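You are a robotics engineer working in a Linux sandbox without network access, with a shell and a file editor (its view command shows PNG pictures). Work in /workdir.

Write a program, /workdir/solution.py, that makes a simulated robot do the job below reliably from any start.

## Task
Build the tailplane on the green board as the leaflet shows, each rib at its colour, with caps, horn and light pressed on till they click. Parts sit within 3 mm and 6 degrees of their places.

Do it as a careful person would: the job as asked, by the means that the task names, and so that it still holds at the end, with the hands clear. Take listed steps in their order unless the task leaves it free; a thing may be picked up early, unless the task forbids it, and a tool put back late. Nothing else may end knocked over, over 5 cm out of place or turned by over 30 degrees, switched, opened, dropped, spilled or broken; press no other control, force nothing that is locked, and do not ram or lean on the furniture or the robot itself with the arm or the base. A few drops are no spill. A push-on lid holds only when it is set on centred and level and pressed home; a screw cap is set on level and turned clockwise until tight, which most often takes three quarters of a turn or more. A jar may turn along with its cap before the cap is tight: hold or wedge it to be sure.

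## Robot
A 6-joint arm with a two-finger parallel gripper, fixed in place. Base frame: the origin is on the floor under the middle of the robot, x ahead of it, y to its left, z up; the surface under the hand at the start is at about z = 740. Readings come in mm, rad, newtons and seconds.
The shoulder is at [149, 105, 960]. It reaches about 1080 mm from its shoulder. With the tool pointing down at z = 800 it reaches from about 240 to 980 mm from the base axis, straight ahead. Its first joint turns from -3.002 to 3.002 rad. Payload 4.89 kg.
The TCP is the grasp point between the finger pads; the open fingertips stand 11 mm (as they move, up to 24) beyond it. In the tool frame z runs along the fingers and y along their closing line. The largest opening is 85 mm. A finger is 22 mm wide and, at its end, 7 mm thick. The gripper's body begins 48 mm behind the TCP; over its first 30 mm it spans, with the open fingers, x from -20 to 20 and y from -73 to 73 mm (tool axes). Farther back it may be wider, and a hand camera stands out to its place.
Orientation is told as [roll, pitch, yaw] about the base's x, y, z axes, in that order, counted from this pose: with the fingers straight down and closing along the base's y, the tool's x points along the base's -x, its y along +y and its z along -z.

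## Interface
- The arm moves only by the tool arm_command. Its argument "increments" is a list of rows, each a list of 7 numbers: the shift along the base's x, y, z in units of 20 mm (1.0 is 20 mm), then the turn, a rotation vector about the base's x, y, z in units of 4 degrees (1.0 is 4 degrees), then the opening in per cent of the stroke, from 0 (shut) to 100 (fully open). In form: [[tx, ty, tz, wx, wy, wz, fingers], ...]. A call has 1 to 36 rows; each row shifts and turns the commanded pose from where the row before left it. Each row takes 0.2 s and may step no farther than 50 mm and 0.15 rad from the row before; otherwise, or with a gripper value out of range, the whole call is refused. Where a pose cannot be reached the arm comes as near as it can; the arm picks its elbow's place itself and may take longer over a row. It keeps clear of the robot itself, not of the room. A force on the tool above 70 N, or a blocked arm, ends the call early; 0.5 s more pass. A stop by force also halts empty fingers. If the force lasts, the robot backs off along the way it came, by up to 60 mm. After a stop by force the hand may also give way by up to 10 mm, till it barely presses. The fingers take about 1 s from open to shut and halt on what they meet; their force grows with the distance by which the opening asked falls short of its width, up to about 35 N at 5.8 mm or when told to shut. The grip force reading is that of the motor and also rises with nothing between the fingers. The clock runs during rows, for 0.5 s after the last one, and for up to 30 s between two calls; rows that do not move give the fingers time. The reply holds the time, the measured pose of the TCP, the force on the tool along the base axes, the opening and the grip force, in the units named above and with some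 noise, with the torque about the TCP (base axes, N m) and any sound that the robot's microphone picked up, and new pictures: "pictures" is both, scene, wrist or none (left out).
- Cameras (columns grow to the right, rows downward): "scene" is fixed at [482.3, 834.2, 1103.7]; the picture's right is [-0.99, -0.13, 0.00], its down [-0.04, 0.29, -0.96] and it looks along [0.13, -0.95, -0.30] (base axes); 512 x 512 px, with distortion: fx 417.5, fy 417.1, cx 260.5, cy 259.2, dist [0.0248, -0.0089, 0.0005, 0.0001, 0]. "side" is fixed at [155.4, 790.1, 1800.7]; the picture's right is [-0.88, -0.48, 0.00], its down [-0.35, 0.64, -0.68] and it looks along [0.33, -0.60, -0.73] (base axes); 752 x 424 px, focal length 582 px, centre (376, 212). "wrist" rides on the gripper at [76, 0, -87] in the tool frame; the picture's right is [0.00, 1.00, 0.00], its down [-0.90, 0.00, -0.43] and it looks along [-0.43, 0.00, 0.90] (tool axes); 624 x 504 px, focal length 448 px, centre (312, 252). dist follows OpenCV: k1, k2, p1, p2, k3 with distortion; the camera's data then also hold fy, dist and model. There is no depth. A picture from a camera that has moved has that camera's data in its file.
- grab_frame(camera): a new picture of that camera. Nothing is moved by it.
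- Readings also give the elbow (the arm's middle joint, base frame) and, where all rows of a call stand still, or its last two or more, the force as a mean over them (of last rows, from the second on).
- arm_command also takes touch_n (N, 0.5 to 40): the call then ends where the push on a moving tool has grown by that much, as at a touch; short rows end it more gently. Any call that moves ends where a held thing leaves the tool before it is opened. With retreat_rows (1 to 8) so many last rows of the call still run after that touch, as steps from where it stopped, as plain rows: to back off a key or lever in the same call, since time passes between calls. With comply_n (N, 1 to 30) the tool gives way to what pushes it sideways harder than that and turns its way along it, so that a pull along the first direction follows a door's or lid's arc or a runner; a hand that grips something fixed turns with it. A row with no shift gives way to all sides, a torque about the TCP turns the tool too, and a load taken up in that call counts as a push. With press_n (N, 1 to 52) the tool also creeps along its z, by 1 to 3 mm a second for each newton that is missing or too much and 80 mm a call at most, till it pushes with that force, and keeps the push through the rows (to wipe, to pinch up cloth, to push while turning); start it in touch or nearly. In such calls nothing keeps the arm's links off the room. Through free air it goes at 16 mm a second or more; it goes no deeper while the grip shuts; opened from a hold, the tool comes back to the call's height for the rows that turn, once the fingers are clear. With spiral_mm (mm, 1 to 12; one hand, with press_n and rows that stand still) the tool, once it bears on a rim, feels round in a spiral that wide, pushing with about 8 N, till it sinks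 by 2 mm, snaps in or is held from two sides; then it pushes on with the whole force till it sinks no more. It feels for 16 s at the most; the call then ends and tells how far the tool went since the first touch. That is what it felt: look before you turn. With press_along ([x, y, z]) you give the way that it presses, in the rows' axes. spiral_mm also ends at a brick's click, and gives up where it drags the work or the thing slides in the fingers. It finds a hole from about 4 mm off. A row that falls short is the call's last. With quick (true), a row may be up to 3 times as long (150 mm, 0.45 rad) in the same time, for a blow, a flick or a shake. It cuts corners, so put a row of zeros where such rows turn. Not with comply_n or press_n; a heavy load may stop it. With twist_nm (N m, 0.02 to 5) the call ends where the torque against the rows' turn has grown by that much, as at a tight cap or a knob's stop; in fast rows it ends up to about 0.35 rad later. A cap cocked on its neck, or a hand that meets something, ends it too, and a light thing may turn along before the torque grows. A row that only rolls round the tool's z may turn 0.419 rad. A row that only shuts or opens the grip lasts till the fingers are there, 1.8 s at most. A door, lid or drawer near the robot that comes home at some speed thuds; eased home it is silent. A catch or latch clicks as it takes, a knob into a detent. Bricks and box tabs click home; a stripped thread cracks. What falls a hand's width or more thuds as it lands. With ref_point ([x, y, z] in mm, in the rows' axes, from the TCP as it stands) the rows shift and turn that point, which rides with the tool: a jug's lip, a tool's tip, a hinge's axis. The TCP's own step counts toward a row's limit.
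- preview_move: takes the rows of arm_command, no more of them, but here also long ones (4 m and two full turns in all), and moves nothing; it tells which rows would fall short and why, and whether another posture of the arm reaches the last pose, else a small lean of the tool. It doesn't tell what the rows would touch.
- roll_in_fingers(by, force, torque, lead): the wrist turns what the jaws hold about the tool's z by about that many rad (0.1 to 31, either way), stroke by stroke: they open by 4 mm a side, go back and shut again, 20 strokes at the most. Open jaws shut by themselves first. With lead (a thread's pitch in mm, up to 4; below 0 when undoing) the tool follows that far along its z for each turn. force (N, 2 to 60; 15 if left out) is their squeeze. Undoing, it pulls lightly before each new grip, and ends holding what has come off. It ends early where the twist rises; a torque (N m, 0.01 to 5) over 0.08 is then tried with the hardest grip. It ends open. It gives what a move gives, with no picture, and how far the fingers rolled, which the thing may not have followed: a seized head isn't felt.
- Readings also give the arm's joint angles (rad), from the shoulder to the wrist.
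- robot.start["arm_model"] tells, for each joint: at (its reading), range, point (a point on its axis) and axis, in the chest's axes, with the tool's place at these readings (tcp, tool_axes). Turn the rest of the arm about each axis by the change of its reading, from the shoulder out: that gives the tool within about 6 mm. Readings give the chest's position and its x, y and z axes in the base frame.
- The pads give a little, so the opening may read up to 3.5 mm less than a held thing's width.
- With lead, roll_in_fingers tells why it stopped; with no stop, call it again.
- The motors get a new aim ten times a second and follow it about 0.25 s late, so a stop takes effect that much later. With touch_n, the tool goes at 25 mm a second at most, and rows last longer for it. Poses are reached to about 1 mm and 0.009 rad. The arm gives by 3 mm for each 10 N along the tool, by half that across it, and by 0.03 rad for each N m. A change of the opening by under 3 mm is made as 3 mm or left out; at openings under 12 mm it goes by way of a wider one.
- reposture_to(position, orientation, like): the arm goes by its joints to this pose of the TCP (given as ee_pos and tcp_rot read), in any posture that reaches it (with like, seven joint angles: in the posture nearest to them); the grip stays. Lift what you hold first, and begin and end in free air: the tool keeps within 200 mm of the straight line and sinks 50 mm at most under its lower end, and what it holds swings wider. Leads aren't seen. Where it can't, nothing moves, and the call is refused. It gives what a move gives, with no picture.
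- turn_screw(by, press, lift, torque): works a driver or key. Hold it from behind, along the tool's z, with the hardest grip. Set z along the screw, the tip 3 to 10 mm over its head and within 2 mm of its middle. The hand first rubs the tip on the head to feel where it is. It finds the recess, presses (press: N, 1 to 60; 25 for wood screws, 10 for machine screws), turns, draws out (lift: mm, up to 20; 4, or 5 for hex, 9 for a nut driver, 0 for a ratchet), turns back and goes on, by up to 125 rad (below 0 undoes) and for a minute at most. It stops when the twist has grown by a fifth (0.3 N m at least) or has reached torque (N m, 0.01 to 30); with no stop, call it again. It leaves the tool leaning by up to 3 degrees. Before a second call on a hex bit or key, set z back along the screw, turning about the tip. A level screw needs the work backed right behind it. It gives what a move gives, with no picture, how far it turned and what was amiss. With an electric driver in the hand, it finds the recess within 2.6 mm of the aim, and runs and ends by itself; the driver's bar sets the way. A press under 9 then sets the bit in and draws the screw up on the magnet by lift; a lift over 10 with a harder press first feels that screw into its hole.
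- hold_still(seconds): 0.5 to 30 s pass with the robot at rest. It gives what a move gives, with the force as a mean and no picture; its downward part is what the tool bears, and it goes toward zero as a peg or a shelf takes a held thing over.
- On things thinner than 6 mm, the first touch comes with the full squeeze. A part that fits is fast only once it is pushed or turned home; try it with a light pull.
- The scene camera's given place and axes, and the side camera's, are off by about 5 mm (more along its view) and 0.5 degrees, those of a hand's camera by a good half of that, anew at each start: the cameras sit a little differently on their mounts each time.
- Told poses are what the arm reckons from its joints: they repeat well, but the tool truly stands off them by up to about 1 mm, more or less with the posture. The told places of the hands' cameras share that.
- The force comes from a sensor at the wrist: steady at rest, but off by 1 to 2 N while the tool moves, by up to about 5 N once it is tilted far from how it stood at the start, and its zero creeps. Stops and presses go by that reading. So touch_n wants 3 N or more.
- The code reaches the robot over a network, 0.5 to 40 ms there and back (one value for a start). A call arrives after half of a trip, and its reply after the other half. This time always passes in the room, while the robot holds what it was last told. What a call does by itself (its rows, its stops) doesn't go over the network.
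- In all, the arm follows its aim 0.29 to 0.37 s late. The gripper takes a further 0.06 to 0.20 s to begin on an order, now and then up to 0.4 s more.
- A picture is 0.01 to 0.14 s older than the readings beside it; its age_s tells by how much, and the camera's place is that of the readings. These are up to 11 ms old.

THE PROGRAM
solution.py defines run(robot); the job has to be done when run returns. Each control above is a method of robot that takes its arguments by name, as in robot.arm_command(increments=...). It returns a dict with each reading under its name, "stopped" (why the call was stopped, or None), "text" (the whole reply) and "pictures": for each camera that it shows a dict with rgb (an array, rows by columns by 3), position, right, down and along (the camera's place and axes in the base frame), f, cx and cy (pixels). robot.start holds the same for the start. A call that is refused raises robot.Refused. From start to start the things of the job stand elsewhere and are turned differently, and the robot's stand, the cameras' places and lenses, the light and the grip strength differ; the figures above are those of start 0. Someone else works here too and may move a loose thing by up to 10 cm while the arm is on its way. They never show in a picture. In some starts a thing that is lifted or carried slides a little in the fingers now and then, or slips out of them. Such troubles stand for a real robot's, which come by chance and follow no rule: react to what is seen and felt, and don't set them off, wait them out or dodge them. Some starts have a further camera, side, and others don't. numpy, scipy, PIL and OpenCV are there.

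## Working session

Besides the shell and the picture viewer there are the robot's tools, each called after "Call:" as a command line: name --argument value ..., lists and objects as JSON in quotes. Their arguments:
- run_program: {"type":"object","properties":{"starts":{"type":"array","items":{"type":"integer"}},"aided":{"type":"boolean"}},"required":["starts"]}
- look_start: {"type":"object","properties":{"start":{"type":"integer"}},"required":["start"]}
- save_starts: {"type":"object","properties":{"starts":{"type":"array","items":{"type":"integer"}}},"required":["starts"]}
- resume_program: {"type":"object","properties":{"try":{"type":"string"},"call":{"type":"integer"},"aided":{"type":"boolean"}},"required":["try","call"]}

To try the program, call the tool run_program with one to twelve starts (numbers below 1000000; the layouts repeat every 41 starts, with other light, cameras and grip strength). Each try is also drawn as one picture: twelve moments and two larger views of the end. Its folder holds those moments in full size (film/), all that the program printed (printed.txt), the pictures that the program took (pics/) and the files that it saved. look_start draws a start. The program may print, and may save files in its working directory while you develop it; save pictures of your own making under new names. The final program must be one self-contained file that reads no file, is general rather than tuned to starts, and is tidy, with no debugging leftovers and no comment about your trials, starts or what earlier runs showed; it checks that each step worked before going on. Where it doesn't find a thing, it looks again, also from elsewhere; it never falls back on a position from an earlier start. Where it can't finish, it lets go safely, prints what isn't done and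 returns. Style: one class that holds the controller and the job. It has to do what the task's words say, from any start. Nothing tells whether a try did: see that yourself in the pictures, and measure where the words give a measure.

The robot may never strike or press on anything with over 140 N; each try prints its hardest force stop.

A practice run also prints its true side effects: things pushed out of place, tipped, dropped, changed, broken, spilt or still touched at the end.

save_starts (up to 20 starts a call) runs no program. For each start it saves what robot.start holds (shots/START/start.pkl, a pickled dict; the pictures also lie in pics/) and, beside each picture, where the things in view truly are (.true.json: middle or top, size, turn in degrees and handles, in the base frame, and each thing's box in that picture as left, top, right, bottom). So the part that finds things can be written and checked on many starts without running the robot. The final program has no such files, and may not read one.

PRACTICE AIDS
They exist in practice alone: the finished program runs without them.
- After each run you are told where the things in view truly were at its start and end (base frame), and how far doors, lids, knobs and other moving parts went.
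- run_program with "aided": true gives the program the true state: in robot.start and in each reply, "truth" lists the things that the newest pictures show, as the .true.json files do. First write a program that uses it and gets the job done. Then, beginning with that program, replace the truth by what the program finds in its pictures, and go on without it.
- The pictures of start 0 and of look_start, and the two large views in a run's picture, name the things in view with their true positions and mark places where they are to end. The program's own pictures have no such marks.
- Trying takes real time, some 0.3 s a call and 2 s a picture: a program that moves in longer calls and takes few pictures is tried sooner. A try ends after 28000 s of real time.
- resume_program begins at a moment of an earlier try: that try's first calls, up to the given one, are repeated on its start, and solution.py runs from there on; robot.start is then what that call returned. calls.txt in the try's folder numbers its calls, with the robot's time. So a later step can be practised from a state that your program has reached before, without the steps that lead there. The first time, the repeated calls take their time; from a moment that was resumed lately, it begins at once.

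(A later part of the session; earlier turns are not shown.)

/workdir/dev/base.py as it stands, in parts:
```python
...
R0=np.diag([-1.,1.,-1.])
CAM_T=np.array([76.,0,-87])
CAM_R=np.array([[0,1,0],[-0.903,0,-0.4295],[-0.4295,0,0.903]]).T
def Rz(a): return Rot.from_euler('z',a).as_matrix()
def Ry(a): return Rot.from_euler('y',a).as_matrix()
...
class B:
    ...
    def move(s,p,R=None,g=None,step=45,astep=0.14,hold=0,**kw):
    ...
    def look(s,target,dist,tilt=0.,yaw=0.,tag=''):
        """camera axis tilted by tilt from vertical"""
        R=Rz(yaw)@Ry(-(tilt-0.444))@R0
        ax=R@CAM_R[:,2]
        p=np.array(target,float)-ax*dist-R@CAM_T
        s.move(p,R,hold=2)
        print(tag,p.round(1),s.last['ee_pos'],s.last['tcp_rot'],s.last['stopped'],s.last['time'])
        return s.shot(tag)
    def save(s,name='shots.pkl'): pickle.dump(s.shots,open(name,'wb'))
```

View /tmp/m0.png

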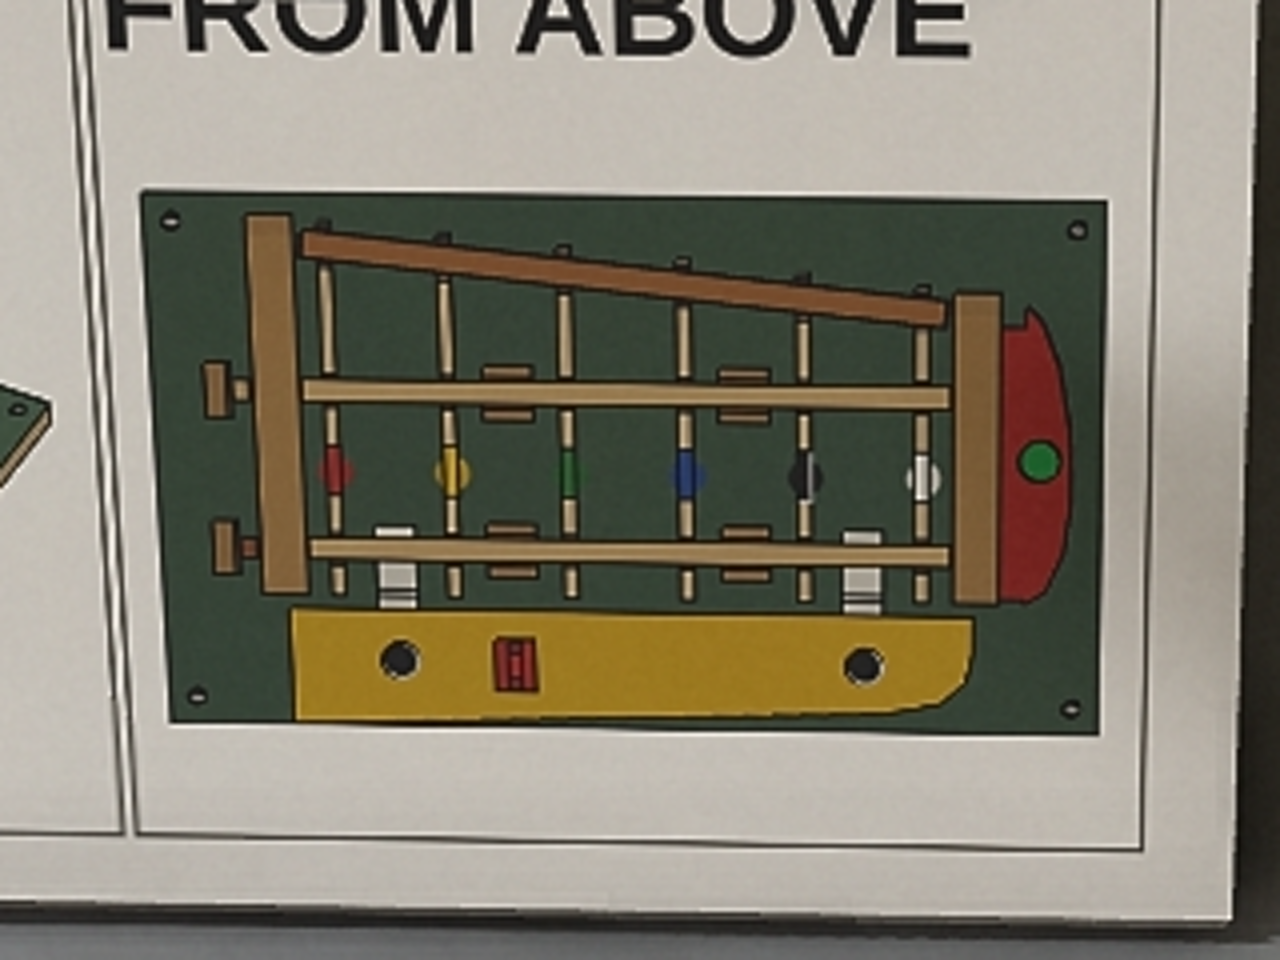

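View /tmp/m1.png

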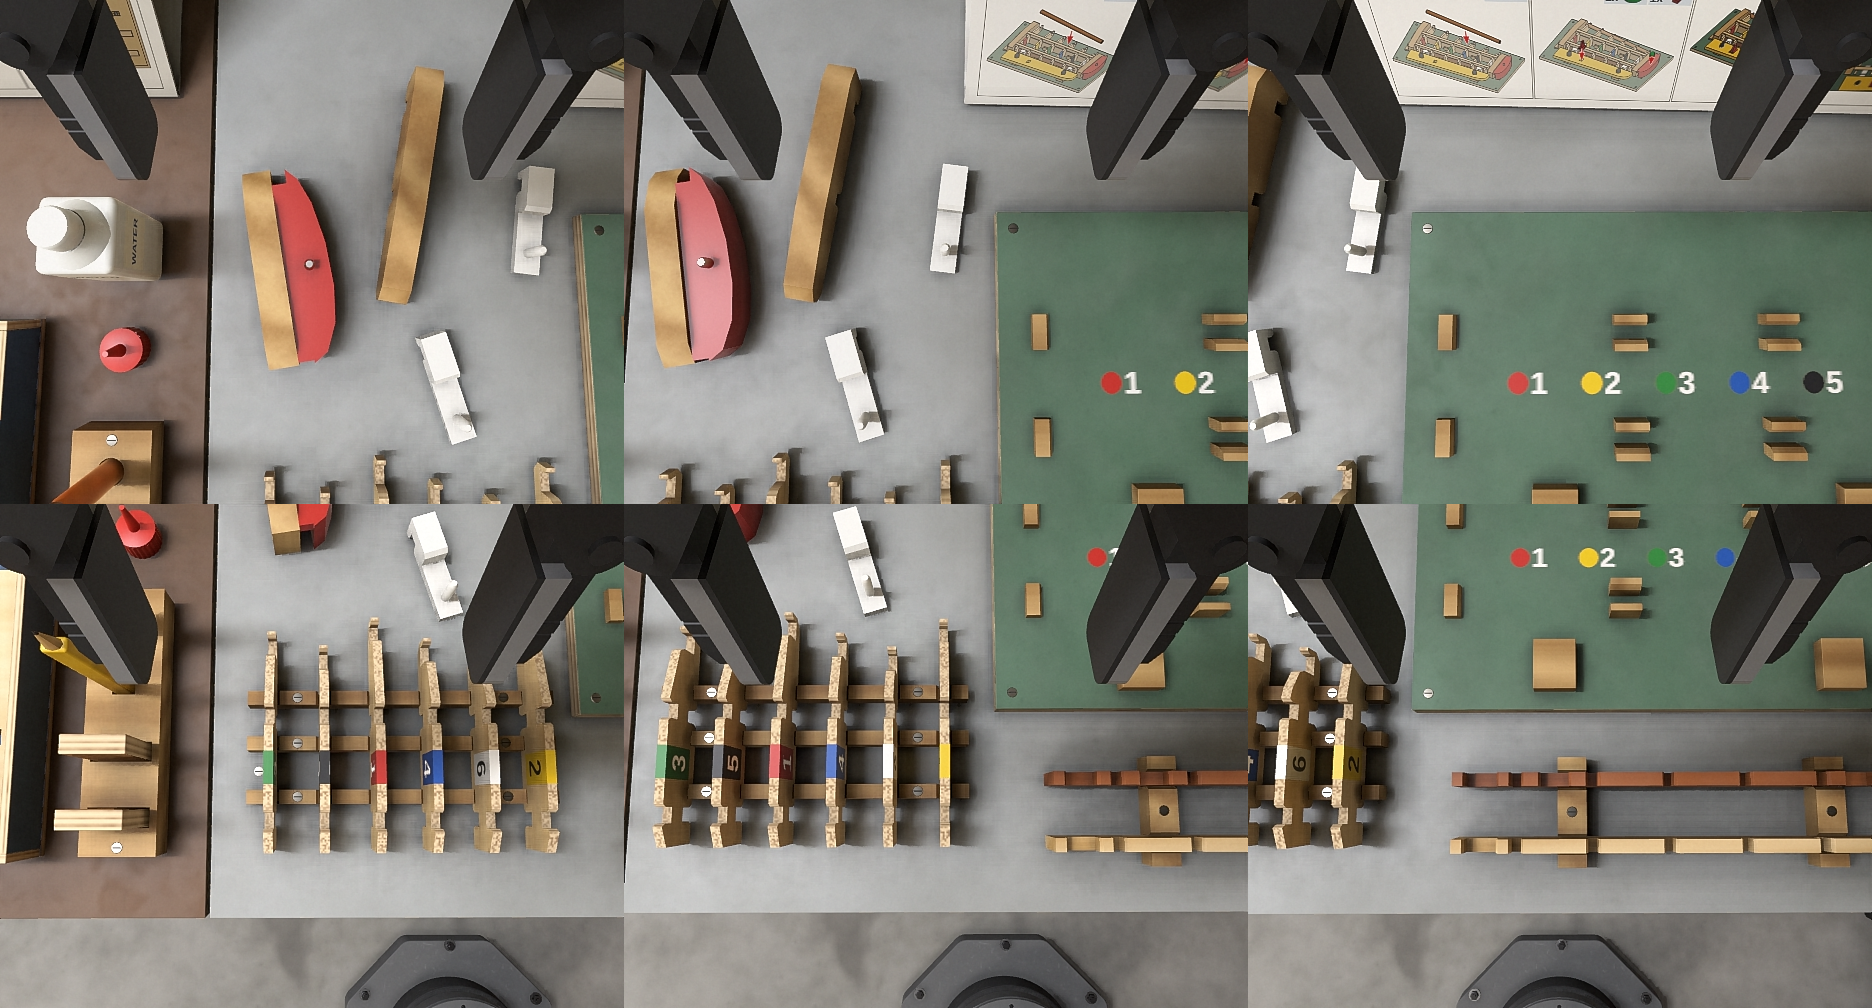

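View /tmp/m2.png

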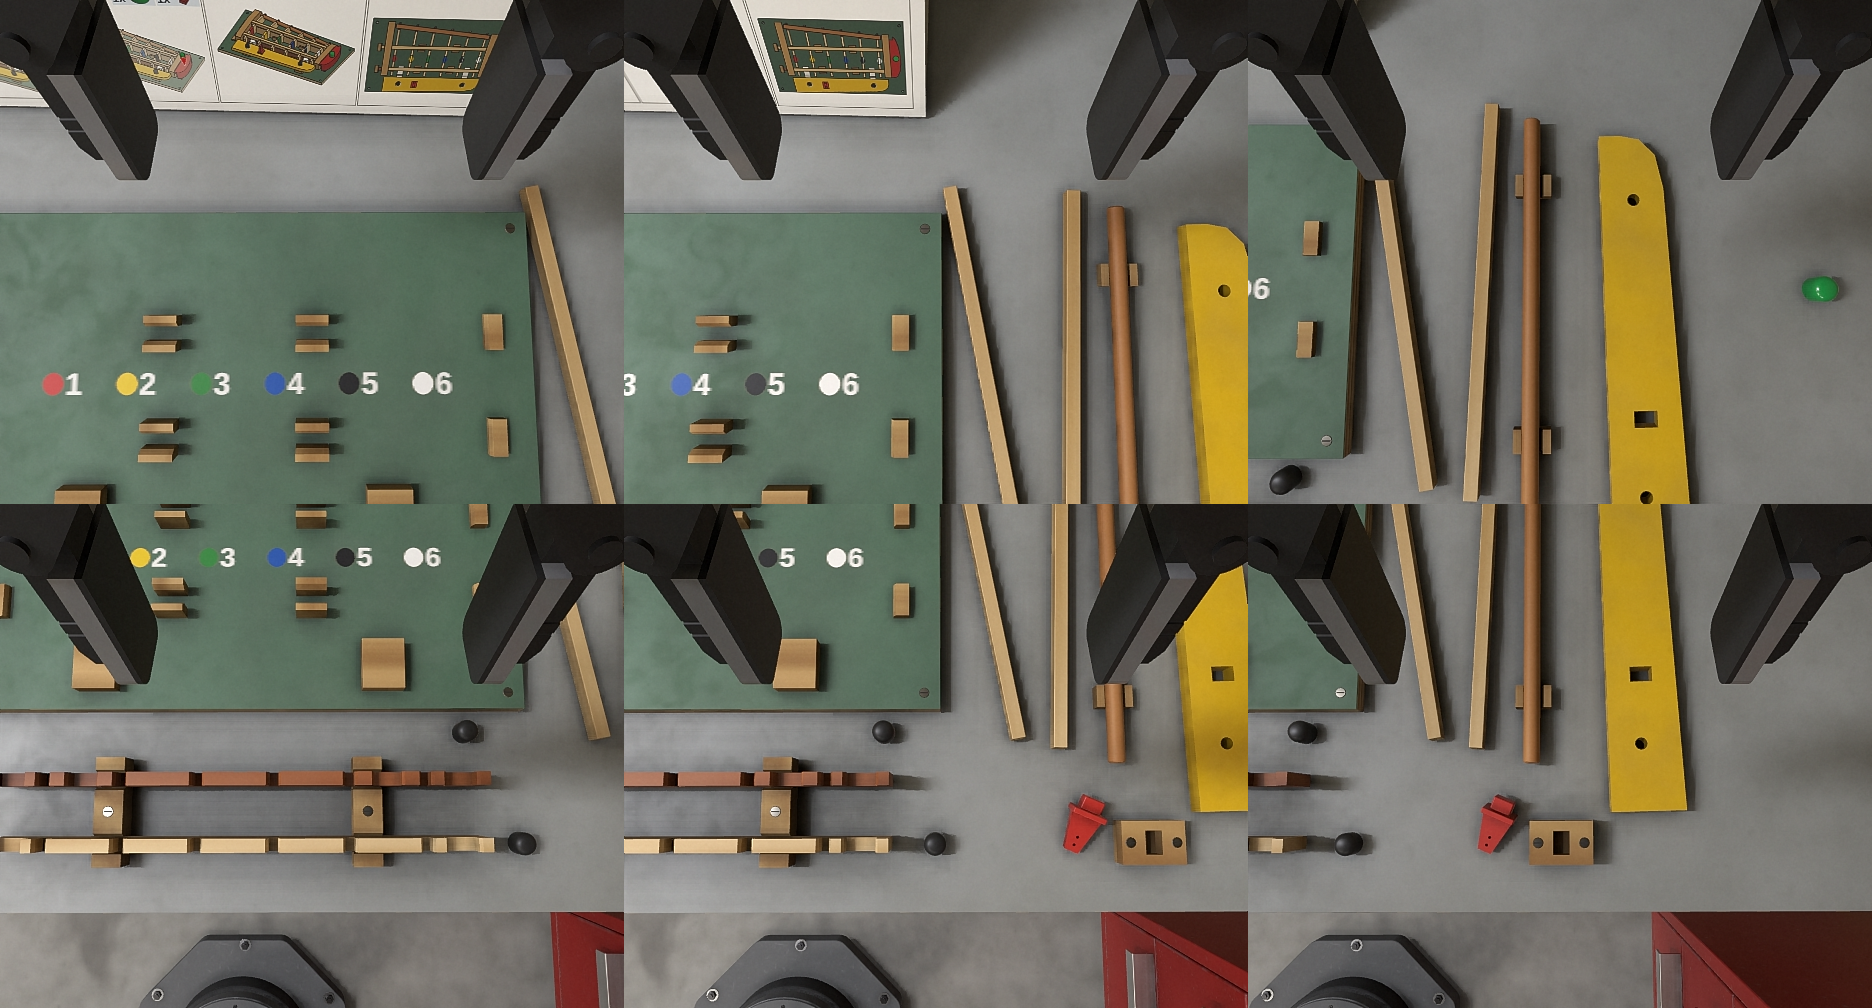

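```bash
cd /workdir; cat > dev/truth.py <<'E'
import json,glob,pickle,numpy as np
def things(s):
    seen={}
    for f in sorted(glob.glob(f'/workdir/shots/{s}/pics/*.true.json')):
        for t in json.load(open(f))['things']:
            seen[(t['name'],tuple(t['centre']))]=t
    return list(seen.values())
def frame(s):
    """bench frame: origin board centre, u along span (root->tip), v chordwise (away from robot)"""
    T=things(s)
    off={'hinge spar':(0,-166),'main spar':(0,-210),'red rib':(-354,-129),'green rib':(-428,-134),'white rib':(-280,-141)}
    c=[]
    for t in T:
        if t['name'] in off:
            a=np.radians(t['yaw']); u=np.array([np.cos(a),np.sin(a)]); v=np.array([-u[1],u[0]])
            o=off[t['name']]
            c.append([*(np.array(t['centre'][:2])-u*o[0]-v*o[1]),t['yaw']])
    return np.median(c,0)
if __name__=='__main__':
  for s in range(28):
    f=frame(s); a=np.radians(f[2]); u=np.array([np.cos(a),np.sin(a)]); v=np.array([-u[1],u[0]])
    p=pickle.load(open(f'/workdir/shots/{s}/start.pkl','rb'))
    print('==',s,f.round(),p['ee_pos'],p['tcp_rot'],list(p['pictures']),p['joint angles'])
    o=[]
    for t in things(s):
        d=np.array(t['centre'][:2])-f[:2]
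        o.append('%s(%d,%d,%d;%d%s)'%(t['name'][:7],d@u,d@v,t['centre'][2],(t['yaw']-f[2]+180)%360-180,' T%d'%t['tilt'] if t['tilt'] else ''))
    print(' '.join(x for x in o if not any(x.startswith(k) for k in ['red rib(-35','yellow (-24','green r(-42','blue ri(-31','black r(-39','white r(-28','white r(-27']) or not x.endswith(';0)')))
E
python3 dev/truth.py
```

```text
== 0 [ 705. -100.  -90.] [501.3, -200.3, 999.8] [0.0, 0.002, 0.0] ['scene', 'wrist', 'side'] [-0.705, 0.003, 0.0, 1.941, 1.943, 1.573, -0.707]
main sp(0,-210,758;0) hinge s(0,-166,758;0) root bl(-329,140,757;170) tip blo(-413,84,760;9) hinge b(-305,-1,754;17) hinge b(-239,115,754;-7) elevato(410,-38,746;91) stringe(236,1,745;100) stringe(296,-3,745;88) leading(331,-15,750;90 T11)
== 1 [ 569. -428. -135.] [148.2, -620.5, 1079.4] [0.0, 0.0, 0.0] ['scene', 'wrist', 'side'] [-1.646, 0.293, 0.0, 1.395, 1.688, 1.571, -1.646]
main sp(0,-210,758;0) hinge s(0,-165,758;0) root bl(-328,65,757;-1) tip blo(-389,110,760;-1) hinge b(-257,64,754;-89) hinge b(-267,138,754;-32) elevato(465,106,746;-69) stringe(252,-12,745;87) stringe(303,13,745;94) leading(355,6,746;88 T11)
== 2 [ 755. -100.  -90.] [301.4, -387.4, 983.8] [0.0, 0.0, 0.002] ['scene', 'wrist', 'side'] [-1.312, -0.052, 0.0, 2.04, 1.99, 1.571, -1.312]
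main sp(0,-210,758;0) hinge s(0,-166,758;0) root bl(-310,119,757;14) tip blo(-417,108,760;6) hinge b(-303,-1,754;-93) hinge b(-225,68,754;-10) elevato(420,28,746;91) stringe(252,-2,745;-78) stringe(519,17,745;-77) leading(332,-9,750;90 T11)
== 3 [855. -50. -90.] [458.4, 307.6, 984.0] [0.0, 0.0, 0.002] ['scene', 'wrist', 'side'] [0.387, 0.063, 0.0, 1.923, 1.986, 1.569, 0.386]
main sp(0,-210,758;0) hinge s(0,-166,758;0) root bl(-324,57,757;-1) tip blo(-389,165,760;-178) hinge b(-55,163,754;-121) hinge b(-254,16,754;103) elevato(447,87,746;73) stringe(226,-62,745;84) stringe(290,-6,745;87) leading(331,-15,750;90 T11)
== 4 [ 805. -150.  -90.] [512.3, 226.4, 985.3] [0.0, 0.001, 0.0] ['scene', 'wrist', 'side'] [0.195, 0.068, 0.0, 1.915, 1.981, 1.571, 0.195]
main sp(0,-210,758;0) hinge s(0,-166,758;0) root bl(-319,79,757;1) tip blo(-395,43,760;7) hinge b(-256,95,754;49) hinge b(-148,138,754;84) elevato(413,-77,746;88) stringe(223,-8,745;86) stringe(281,30,745;98) leading(331,-15,750;90 T11)
== 5 [ 805. -150.  -90.] [391.6, -366.7, 984.5] [0.0, 0.0, 0.002] ['scene', 'wrist', 'side'] [-1.11, 0.04, 0.0, 1.946, 1.986, 1.571, -1.112]
main sp(0,-210,758;0) hinge s(0,-166,758;0) root bl(-337,70,757;-8) tip blo(-425,135,760;162) hinge b(-280,43,754;0) hinge b(-243,50,754;-176) elevato(418,40,746;97) stringe(223,61,745;89) stringe(288,2,745;89) leading(331,-15,750;90 T11)
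== 6 [805.   0. -90.] [578.5, -213.1, 986.2] [0.0, 0.0, 0.001] ['scene', 'wrist', 'side'] [-0.632, 0.194, 0.0, 1.768, 1.962, 1.571, -0.632]
main sp(121,-243,754;-2) hinge s(0,-166,758;0) root bl(-335,72,757;0) tip blo(-406,103,760;7) hinge b(-236,177,754;-102) hinge b(-276,90,754;25) elevato(505,36,746;-105) stringe(239,-25,745;98) stringe(302,-14,745;89) leading(368,30,746;95 T11)
== 7 [ 569. -357. -135.] [134.9, -426.6, 1040.1] [0.0, 0.0, 0.0] ['scene', 'wrist', 'side'] [-1.712, -0.161, 0.0, 1.981, 1.82, 1.571, -1.712]
main sp(0,-209,758;0) hinge s(0,-165,758;0) root bl(-219,158,757;-25) tip blo(-420,163,760;-178) hinge b(18,153,754;86) hinge b(-310,-6,754;-64) elevato(482,146,746;-99) stringe(233,-41,745;90) stringe(272,-25,745;93) leading(378,23,746;90 T11)
== 8 [ 855. -100.  -90.] [547.1, 120.7, 1065.3] [0.0, 0.0, 0.0] ['scene', 'wrist', 'side'] [-0.028, -0.002, 0.0, 1.772, 1.77, 1.571, -0.028]
main sp(0,-210,758;0) hinge s(-217,-249,754;-1) root bl(-346,193,757;118) tip blo(-425,31,760;169) hinge b(-317,60,754;148) hinge b(-248,13,754;7) elevato(453,77,746;-96) stringe(245,-8,745;93) stringe(295,-5,745;88) leading(331,-15,750;90 T11)
== 9 [ 705. -150.  -90.] [492.8, -161.6, 995.3] [0.0, 0.0, 0.002] ['scene', 'wrist', 'side'] [-0.653, -0.051, 0.0, 2.005, 1.955, 1.571, -0.653]
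main sp(0,-210,758;0) hinge s(0,-166,758;0) root bl(-356,130,757;-179) tip blo(-425,71,760;-1) hinge b(-199,258,754;177) hinge b(-247,90,754;106) elevato(493,56,746;101) stringe(221,-28,745;87) stringe(260,-15,745;88) leading(379,-19,746;97 T11)
== 10 [755. 150. -90.] [560.2, -2.8, 1067.3] [0.0, 0.001, 0.0] ['scene', 'wrist', 'side'] [-0.276, -0.005, 0.0, 1.77, 1.761, 1.571, -0.278]
main sp(0,-210,758;0) hinge s(0,-166,758;0) root bl(-240,61,757;6) tip blo(-371,68,760;0) hinge b(-84,161,754;-99) hinge b(-270,238,754;30) elevato(488,103,746;80) stringe(244,-9,745;93) stringe(282,10,745;91) leading(349,19,748;82 T11)
== 11 [ 705. -150.  -90.] [395.3, -446.9, 1031.2] [0.0, 0.0, 0.004] ['scene', 'wrist', 'side'] [-1.169, 0.154, 0.0, 1.693, 1.847, 1.571, -1.173]
main sp(-210,-241,754;3) hinge s(0,-166,758;0) root bl(-135,146,757;83) tip blo(-412,91,760;-7) hinge b(-262,40,754;-50) hinge b(-335,230,754;-176) elevato(420,79,746;82) stringe(240,7,745;92) stringe(290,-11,745;89) leading(331,-15,750;90 T11)
== 12 [755.   0. -90.] [608.9, -163.6, 1047.7] [0.001, 0.0, 0.0] ['scene', 'wrist', 'side'] [-0.527, 0.178, 0.0, 1.621, 1.798, 1.571, -0.525]
main sp(0,-210,758;0) hinge s(0,-166,758;0) root bl(-336,101,757;3) tip blo(-402,215,760;-2) hinge b(-242,38,754;157) hinge b(-177,158,754;-65) elevato(465,96,746;111) stringe(237,15,745;98) stringe(301,-6,745;91) leading(331,-15,750;90 T11)
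== 13 [ 640. -357. -135.] [588.4, -226.9, 1056.8] [-0.002, 0.0, 0.0] ['scene', 'wrist', 'side'] [-0.641, 0.178, 0.0, 1.597, 1.775, 1.573, -0.641]
main sp(0,-210,758;0) hinge s(0,-165,758;0) root bl(-339,79,757;-2) tip blo(-410,63,760;-12) hinge b(-78,156,754;-122) hinge b(-271,155,754;7) elevato(467,139,746;89) stringe(240,-6,745;-93) stringe(310,-14,745;90) leading(379,32,746;106 T11)
== 14 [ 805. -150.  -90.] [476.1, 261.5, 1074.5] [0.002, 0.0, -0.002] ['scene', 'wrist', 'side'] [0.284, -0.031, 0.0, 1.778, 1.747, 1.569, 0.286]
main sp(0,-210,758;0) hinge s(0,-166,758;0) root bl(-330,79,757;-6) tip blo(-438,44,760;-25) hinge b(-219,171,754;42) hinge b(-230,77,754;-6) elevato(398,3,746;88) stringe(239,6,745;90) stringe(286,-10,745;89) leading(331,-15,750;90 T11)
== 15 [ 855. -100.  -90.] [373.7, 276.9, 1038.7] [0.0, 0.002, 0.0] ['scene', 'wrist', 'side'] [0.396, -0.197, 0.0, 2.016, 1.817, 1.569, 0.396]
main sp(0,-210,758;0) hinge s(0,-166,758;0) root bl(-321,70,757;2) tip blo(-412,204,760;-13) hinge b(-221,74,754;-4) hinge b(-430,55,754;-81) elevato(450,28,746;75) stringe(250,89,745;86) stringe(293,-25,745;89) leading(331,-15,750;90 T11)
== 16 [ 805. -150.  -90.] [576.2, 12.8, 1058.8] [0.0, 0.0, 0.0] ['scene', 'wrist', 'side'] [-0.237, 0.037, 0.0, 1.749, 1.785, 1.571, -0.237]
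main sp(0,-210,758;0) hinge s(0,-166,758;0) root bl(-329,117,757;6) tip blo(-394,201,760;4) hinge b(-185,207,754;138) hinge b(-240,104,754;-9) elevato(389,-22,746;89) stringe(230,-49,745;83) stringe(513,17,745;113) leading(304,-30,746;93 T11)
== 17 [ 855. -150.  -90.] [409.4, -352.9, 1057.9] [0.0, 0.0, 0.0] ['scene', 'wrist', 'side'] [-1.063, -0.01, 0.0, 1.799, 1.789, 1.571, -1.063]
main sp(0,-210,758;0) hinge s(0,-166,758;0) root bl(-337,66,757;-6) tip blo(-406,152,760;172) hinge b(-48,142,754;98) hinge b(-233,42,754;153) elevato(477,-27,746;113) stringe(257,85,745;88) stringe(224,32,745;90) leading(367,-40,746;89 T11)
== 18 [805.   0. -90.] [557.9, -58.1, 1054.4] [-0.002, -0.002, -0.002] ['scene', 'wrist', 'side'] [-0.386, 0.002, 0.0, 1.798, 1.801, 1.571, -0.386]
main sp(0,-210,758;0) hinge s(0,-166,758;0) root bl(-337,71,757;5) tip blo(-414,80,760;4) hinge b(-250,157,754;-65) hinge b(-256,59,754;83) elevato(487,74,746;-94) stringe(232,20,745;91) stringe(273,117,745;-95) leading(378,13,746;78 T11)
== 19 [ 755. -100.  -90.] [517.2, 216.5, 1016.2] [0.002, 0.0, 0.002] ['scene', 'wrist', 'side'] [0.175, 0.04, 0.0, 1.859, 1.899, 1.569, 0.173]
main sp(0,-210,758;0) hinge s(0,-166,758;0) root bl(-267,42,757;30) tip blo(-418,58,760;-2) hinge b(-194,160,754;94) hinge b(48,139,754;98) elevato(506,-54,746;-42) stringe(248,106,745;94) stringe(296,4,745;87) leading(331,-15,750;90 T11)
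== 20 [ 805. -150.  -90.] [448.4, -185.4, 1011.3] [0.0, 0.0, 0.002] ['scene', 'wrist', 'side'] [-0.761, -0.145, 0.0, 2.047, 1.902, 1.571, -0.763]
main sp(0,-210,758;0) hinge s(0,-166,758;0) root bl(-331,142,757;7) tip blo(-417,78,760;-5) hinge b(-237,42,754;-16) hinge b(-255,145,754;-26) elevato(518,-44,746;4) stringe(227,-36,745;81) stringe(292,74,745;90) leading(331,-15,750;90 T11)
== 21 [ 855. -100.  -90.] [450.3, -93.0, 1063.9] [-0.002, 0.0, 0.0] ['scene', 'wrist', 'side'] [-0.574, -0.258, 0.0, 1.995, 1.738, 1.573, -0.574]
main sp(0,-210,758;0) hinge s(-29,-236,754;179) root bl(-242,124,757;-60) tip blo(-392,64,760;162) hinge b(-297,10,754;17) hinge b(-241,6,754;-173) elevato(425,55,746;87) stringe(222,-36,745;-90) stringe(273,-5,745;-98) leading(331,-15,750;90 T11)
== 22 [805. -50. -90.] [498.4, -196.7, 1007.6] [-0.002, 0.0, 0.0] ['scene', 'wrist', 'side'] [-0.705, -0.016, 0.0, 1.939, 1.925, 1.571, -0.705]
main sp(0,-210,758;0) hinge s(0,-166,758;0) root bl(-354,60,757;-2) tip blo(-418,168,760;-9) hinge b(-259,35,754;155) hinge b(-268,258,754;168) elevato(482,74,746;-105) stringe(240,-2,745;81) stringe(292,-17,745;91) leading(331,-15,750;90 T11)
== 23 [ 755. -150.  -90.] [388.0, 279.7, 1002.5] [0.0, 0.002, 0.0] ['scene', 'wrist', 'side'] [0.389, -0.136, 0.0, 2.061, 1.925, 1.571, 0.389]
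main sp(0,-210,758;0) hinge s(0,-166,758;0) root bl(-325,65,757;-6) tip blo(-405,176,760;17) hinge b(-228,82,754;-15) hinge b(-242,172,754;-82) elevato(412,139,746;-101) stringe(257,8,745;91) stringe(287,-15,745;90) leading(331,-15,750;90 T11)
== 24 [ 427. -569. -135.] [438.8, -280.1, 1087.4] [0.0, 0.0, 0.0] ['scene', 'wrist', 'side'] [-0.925, -0.087, 0.0, 1.796, 1.71, 1.571, -0.925]
main sp(0,-209,758;0) hinge s(0,-166,758;0) root bl(-251,183,757;12) tip blo(-412,55,760;160) hinge b(-305,17,754;35) hinge b(-217,16,754;-3) elevato(444,12,746;92) stringe(240,-48,745;83) stringe(287,7,745;91) leading(330,-14,750;90 T11)
== 25 [755.  50. -90.] [405.6, 265.1, 1089.1] [0.002, -0.001, 0.0] ['scene', 'wrist', 'side'] [0.34, -0.178, 0.0, 1.871, 1.695, 1.571, 0.34]
main sp(0,-210,758;0) hinge s(0,-166,758;0) root bl(-336,66,757;-4) tip blo(-417,51,760;-1) hinge b(-277,-16,754;6) hinge b(-149,166,754;92) elevato(445,93,746;-77) stringe(240,26,745;91) stringe(292,-34,745;87) leading(332,-12,750;90 T11)
== 26 [ 755. -150.  -90.] [643.2, 29.2, 1059.2] [0.0, -0.002, 0.0] ['scene', 'wrist', 'side'] [-0.182, 0.197, 0.0, 1.567, 1.766, 1.571, -0.182]
main sp(0,-210,758;0) hinge s(0,-166,758;0) root bl(-348,175,757;-8) tip blo(-410,57,760;0) hinge b(-139,137,754;-88) hinge b(-234,190,754;11) elevato(425,-76,746;-92) stringe(229,4,745;-81) stringe(283,6,745;88) leading(372,52,746;90 T11)
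== 27 [805. -50. -90.] [498.8, 123.3, 1075.5] [0.0, 0.0, 0.0] ['scene', 'wrist', 'side'] [-0.024, -0.12, 0.0, 1.857, 1.737, 1.571, -0.024]
main sp(0,-210,758;0) hinge s(0,-166,758;0) root bl(-323,138,757;4) tip blo(-414,106,760;164) hinge b(-236,14,754;-37) hinge b(-235,235,754;-149) elevato(425,-23,746;88) stringe(223,22,745;89) stringe(281,-36,745;91) leading(332,0,750;90 T11)
```

```bash
cd /workdir; cat > dev/rect.py <<'E'
import numpy as np,cv2
def project(c,P):
    d=np.asarray(P,float)-np.asarray(c['position'])
    x=d@np.asarray(c['right']);y=d@np.asarray(c['down']);z=d@np.asarray(c['along'])
    z=np.maximum(z,1e-3); x=x/z;y=y/z
    if c.get('dist') is not None:
        k1,k2,p1,p2,k3=c['dist']; r2=np.minimum(x*x+y*y,2); k=1+k1*r2+k2*r2*r2+k3*r2**3
        x,y=x*k+2*p1*x*y+p2*(r2+2*x*x),y*k+p1*(r2+2*y*y)+2*p2*x*y
    return np.stack([c['f']*x+c['cx'],c.get('fy',c['f'])*y+c['cy']],-1)
def plane(c,o,ex,ey,xr,yr,s):
    xs=np.arange(xr[0],xr[1],1/s); ys=np.arange(yr[1],yr[0],-1/s)
    P=np.asarray(o,float)+xs[None,:,None]*np.asarray(ex,float)+ys[:,None,None]*np.asarray(ey,float)
    m=(project(c,P)-0.5).astype(np.float32)
    return cv2.remap(np.ascontiguousarray(c['rgb'][...,::-1]),m[...,0],m[...,1],cv2.INTER_CUBIC)
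E
cat > /tmp/d.py <<'E'
import sys; sys.path.insert(0,'dev')
from rect import *; from truth import *
ims=[]
for s in range(28):
    f=frame(s); a=np.radians(f[2]); u=np.array([np.cos(a),np.sin(a),0]); v=np.array([-u[1],u[0],0])
    p=pickle.load(open(f'/workdir/shots/{s}/start.pkl','rb'))
    im=plane(p['pictures']['side'],[f[0],f[1],750],u,v,(140,640),(-290,10),0.9)
    cv2.putText(im,str(s),(5,20),0,0.7,(0,255,255),2)
    ims.append(im)
cv2.imwrite('/tmp/m.png',np.vstack([np.hstack(ims[i:i+4]) for i in range(0,28,4)]))
E
python3 /tmp/d.py
```

```text
(no output)
```

View /tmp/m.png

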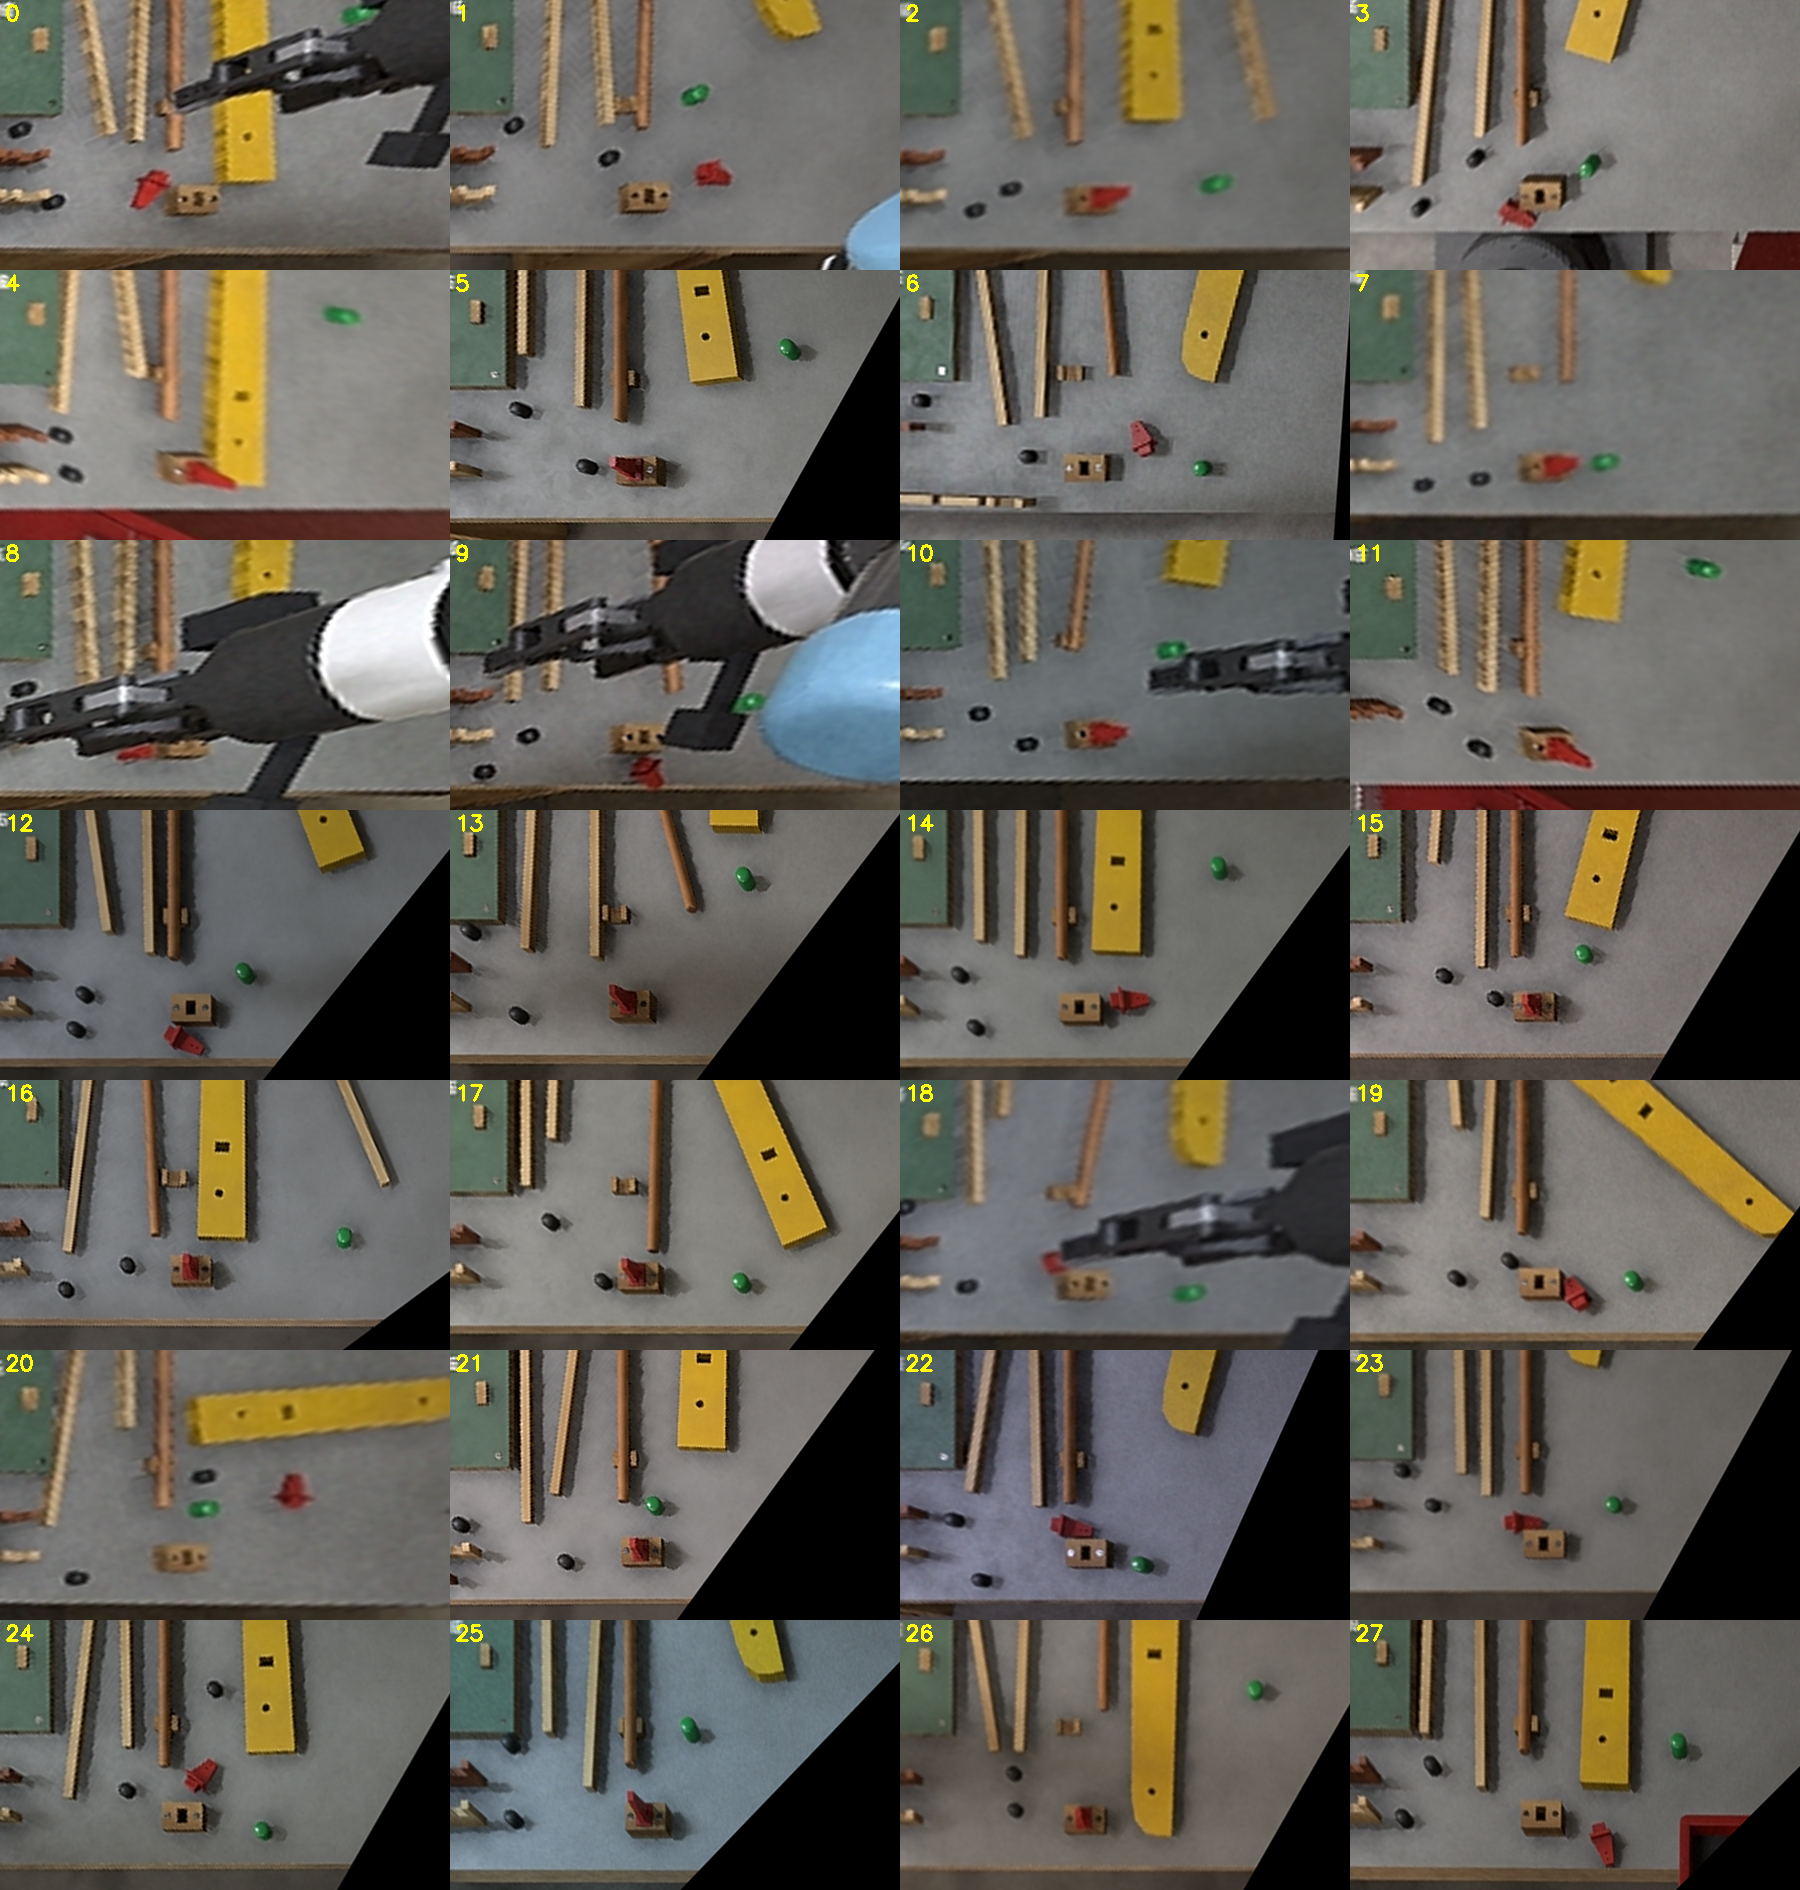

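```bash
cd /workdir; cat > dev/e2.py <<'E'
def run(robot):
    b=B(robot)
    def W(u,v,z): return np.array([705+v,-100-u,z])
    def L(u,v,z,d,tilt,yaw,tag):
        t=np.radians(tilt); y=np.radians(yaw)
        R=Rz(y)@Ry(-(t-0.444))@R0
        p=W(u,v,z)-R@CAM_R[:,2]*d-R@CAM_T
        if np.linalg.norm(p-b.p)>120 or np.linalg.norm(Rot.from_matrix(R@b.R.T).as_rotvec())>0.3:
            b.move([*b.p[:2],max(b.p[2],880)])
            y0=Rot.from_matrix(b.R@R0.T).as_euler('xyz')[2]
            if abs(y0-y)>2: b.move([650,-100,900],Rz((y+y0)/2)@R0)
            b.move([*p[:2],max(p[2],880)],R)
        b.look(W(u,v,z),d,t,y,tag)
    # board
    for yaw in (0,90,-90):
        L(0,-20,750,400,10,yaw,'board')
    for u in (-150,0,150):
        for v in (-60,50): L(u,v,750,200,0,0,'boardtop')
    L(-60,-15,755,190,65,-90,'boardside'); L(-170,-15,755,190,65,0,'boardside'); L(110,-85,755,180,65,0,'boardside'); L(60,-15,755,190,65,90,'boardside')
    # spars
    for u in (-120,0,120):
        L(u,-190,765,190,0,0,'spartop')
        L(u,-210,760,190,68,0,'sparside')
        L(u,-166,765,190,50,0,'sparside2')
    L(150,-190,760,190,65,90,'sparend')
    # ribs
    L(-243,-130,761,210,68,90,'ribside'); L(-243,-130,761,210,50,90,'ribside'); L(-428,-130,775,230,45,-90,'ribside')
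    for u in (-280,-390): L(u,-135,765,220,0,0,'ribtop')
    L(-330,-200,760,200,65,0,'ribend')
    # blocks, brackets
    L(-329,140,757,220,68,80,'rootside'); L(-329,140,757,230,10,0,'roottop')
    L(-413,84,760,220,10,0,'tiptop');L(-413,84,760,230,50,100,'tipside'); L(-413,84,760,220,45,-80,'tipside');L(-413,40,760,200,60,10,'tipend')
    L(-305,-2,754,180,0,17,'brtop'); L(-305,-2,754,180,65,107,'brside'); L(-239,115,754,180,68,83,'brside')
    # right side
    L(410,-110,750,220,0,0,'eltop'); L(410,40,750,220,10,-20,'eltop'); L(410,-170,746,180,68,0,'elend'); L(410,-60,746,300,68,90,'elside')
    L(320,-205,750,170,0,0,'horn'); L(320,-205,750,170,65,0,'horn'); L(320,-205,750,170,65,-90,'horn'); L(320,-205,750,170,65,60,'horn')
    L(190,-175,750,170,0,0,'cap'); L(190,-175,750,170,68,20,'cap');  L(310,-140,750,170,68,0,'rodend')
    L(530,10,750,170,68,-30,'light');L(530,10,750,170,10,-30,'light')
    b.move([500,-300,950],R0)
    b.save()
E
cat dev/base.py dev/e2.py > solution.py
```

```text
(no output)
```

Call:
run_program --starts '[0]'

```text
start 0: the program ran to its end; ended at 241 s after 199 calls; force stops 1, the hardest at 70 N; side effects: none; picture: runs/004_start0/film.png
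truly, at the start (base frame, mm): main spar middle [495.0, -100.0, 758.0], turned -90.0 degrees; hinge spar middle [539.0, -100.0, 758.0], turned -90.0 degrees; red rib middle [576.0, 254.0, 761.0], turned -90.0 degrees; yellow rib middle [574.0, 143.0, 761.0], turned -90.0 degrees; green rib middle [571.0, 328.0, 761.0], turned -90.0 degrees; blue rib middle [569.0, 217.0, 761.0], turned -90.0 degrees; black rib middle [566.0, 291.0, 761.0], turned -90.0 degrees; white rib middle [564.0, 180.0, 761.0], turned -90.0 degrees; root block middle [845.0, 229.0, 757.0], turned 80.0 degrees; tip block middle [789.0, 313.0, 760.0], turned -81.0 degrees; hinge bracket middle [703.0, 205.0, 754.0], turned -73.0 degrees; hinge bracket middle [820.0, 139.0, 754.0], turned -97.0 degrees; elevator middle [667.0, -510.0, 746.0], turned 1.0 degrees; stringer middle [707.0, -336.0, 745.0], turned 10.0 degrees; stringer middle [702.0, -396.0, 745.0], turned -2.0 degrees; leading edge rod middle [690.0, -431.0, 750.0], turned 0.0 degrees
truly, at the end (base frame, mm): main spar middle [495.0, -100.0, 758.0], turned -90.0 degrees; hinge spar middle [539.0, -100.0, 758.0], turned -90.0 degrees; red rib middle [576.0, 254.0, 761.0], turned -90.0 degrees; yellow rib middle [574.0, 143.0, 761.0], turned -90.0 degrees; green rib middle [571.0, 328.0, 761.0], turned -90.0 degrees; blue rib middle [569.0, 217.0, 761.0], turned -90.0 degrees; black rib middle [566.0, 291.0, 761.0], turned -90.0 degrees; white rib middle [564.0, 180.0, 761.0], turned -90.0 degrees; root block middle [845.0, 229.0, 757.0], turned 80.0 degrees; tip block middle [789.0, 313.0, 760.0], turned -81.0 degrees; hinge bracket middle [703.0, 205.0, 754.0], turned -73.0 degrees; hinge bracket middle [820.0, 139.0, 754.0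], turned -97.0 degrees; elevator middle [667.0, -510.0, 746.0], turned 1.0 degrees; stringer middle [707.0, -336.0, 745.0], turned 10.0 degrees; stringer middle [702.0, -396.0, 745.0], turned -2.0 degrees; leading edge rod middle [690.0, -431.0, 750.0], turned 0.0 degrees
8.8, 900.6] [-0.004, -0.27, 0.002] None 93.8
sparend [ 515.  -308.2  821.6] [531.8, -307.0, 882.4] [0.0, -0.531, 1.566] None 99.1
ribside [575.   63.1 827. ] [592.2, 65.3, 887.6] [0.002, -0.581, 1.569] None 104.2
ribside [575.   87.4 848.4] [592.0, 89.7, 909.5] [0.0, -0.267, 1.572] None 107.7
ribside [575.  389.9 881.1] [592.0, 392.1, 941.9] [0.0, -0.182, -1.569] None 115.9
ribtop [601.3 180.  873.8] [618.0, 182.1, 934.7] [0.002, 0.606, -0.002] None 121.2
ribtop [601.3 290.  873.8] [617.4, 292.8, 934.7] [-0.004, 0.605, -0.002] None 122.8
ribend [437.8 230.  825.9] [454.3, 232.5, 886.7] [-0.003, -0.527, 0.004] None 127.5
rootside [829.5 141.2 826.7] [846.1, 143.3, 887.4] [0.004, -0.579, 1.395] None 132.6
roottop [855.2 229.  879.4] [865.2, 211.6, 939.5] [0.126, 0.225, 0.319] None 137.5
tiptop [800.9 313.  872.6] [810.5, 295.6, 932.5] [0.126, 0.225, 0.319] None 139.2
tipside [801.3 243.2 860.3] [810.5, 224.9, 921.1] [-0.094, -0.44, 2.087] None 144.7
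tipside [779.5 367.  859. ] [788.6, 349.4, 919.4] [-0.07, -0.354, -1.058] None 153.0
tipend [684.7 302.4 831.5] [694.1, 284.0, 892.0] [-0.171, -0.604, 0.558] None 158.3
brtop [732.9 214.1 822.8] [742.3, 195.9, 882.9] [0.187, 0.392, 0.633] None 163.1
brside [717.4 158.  811.4] [727.2, 140.4, 872.1] [-0.21, -0.682, 2.271] None 169.0
brside [813.7  87.3 808.8] [823.0, 69.4, 869.2] [-0.243, -0.729, 1.876] None 172.9
eltop [ 626.3 -510.   858.8] [635.4, -528.0, 918.6] [0.183, 0.391, 0.337] None 178.9
eltop [ 756.2 -514.1  862.6] [670.3, -529.2, 922.9] [0.161, 0.347, 0.237] None 181.9
elend [ 482.9 -510.   800.8] [396.6, -525.2, 860.9] [-0.402, -0.506, 0.632] None 186.6
elside [ 645.  -673.3  845.7] [429.9, -561.5, 921.9] [-0.394, -0.375, 0.932] None 190.3
horn [ 531.3 -420.   808.8] [317.4, -305.8, 868.8] [-1.049, 0.504, -0.611] None 196.1
horn [ 459.9 -420.   803.2] [246.8, -305.5, 926.7] [-0.431, -0.465, -0.6] None 200.4
horn [ 500.  -379.9  803.2] [285.7, -265.1, 926.6] [-0.43, -0.464, -2.169] None 205.9
horn [ 480.  -454.7  803.2] [264.7, -340.4, 926.6] [-0.435, -0.466, 0.45] None 215.9
cap [ 561.3 -290.   808.8] [346.6, -175.9, 932.7] [-1.052, 0.504, -0.612] None 221.2
cap [ 489.8 -304.6  801. ] [275.7, -190.3, 975.3] [-0.398, -0.501, -0.265] None 225.6
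rodend [ 522.2 -410.   801. ] [307.7, -295.4, 975.3] [-0.401, -0.505, -0.613] None 229.3
light [ 677.9 -608.6  801. ] [463.6, -493.6, 975.1] [-0.398, -0.503, -1.137] None 233.8
light [ 732.8 -640.3  813.3] [519.0, -526.2, 987.8] [-0.946, 0.361, -1.091] None 238.6
```

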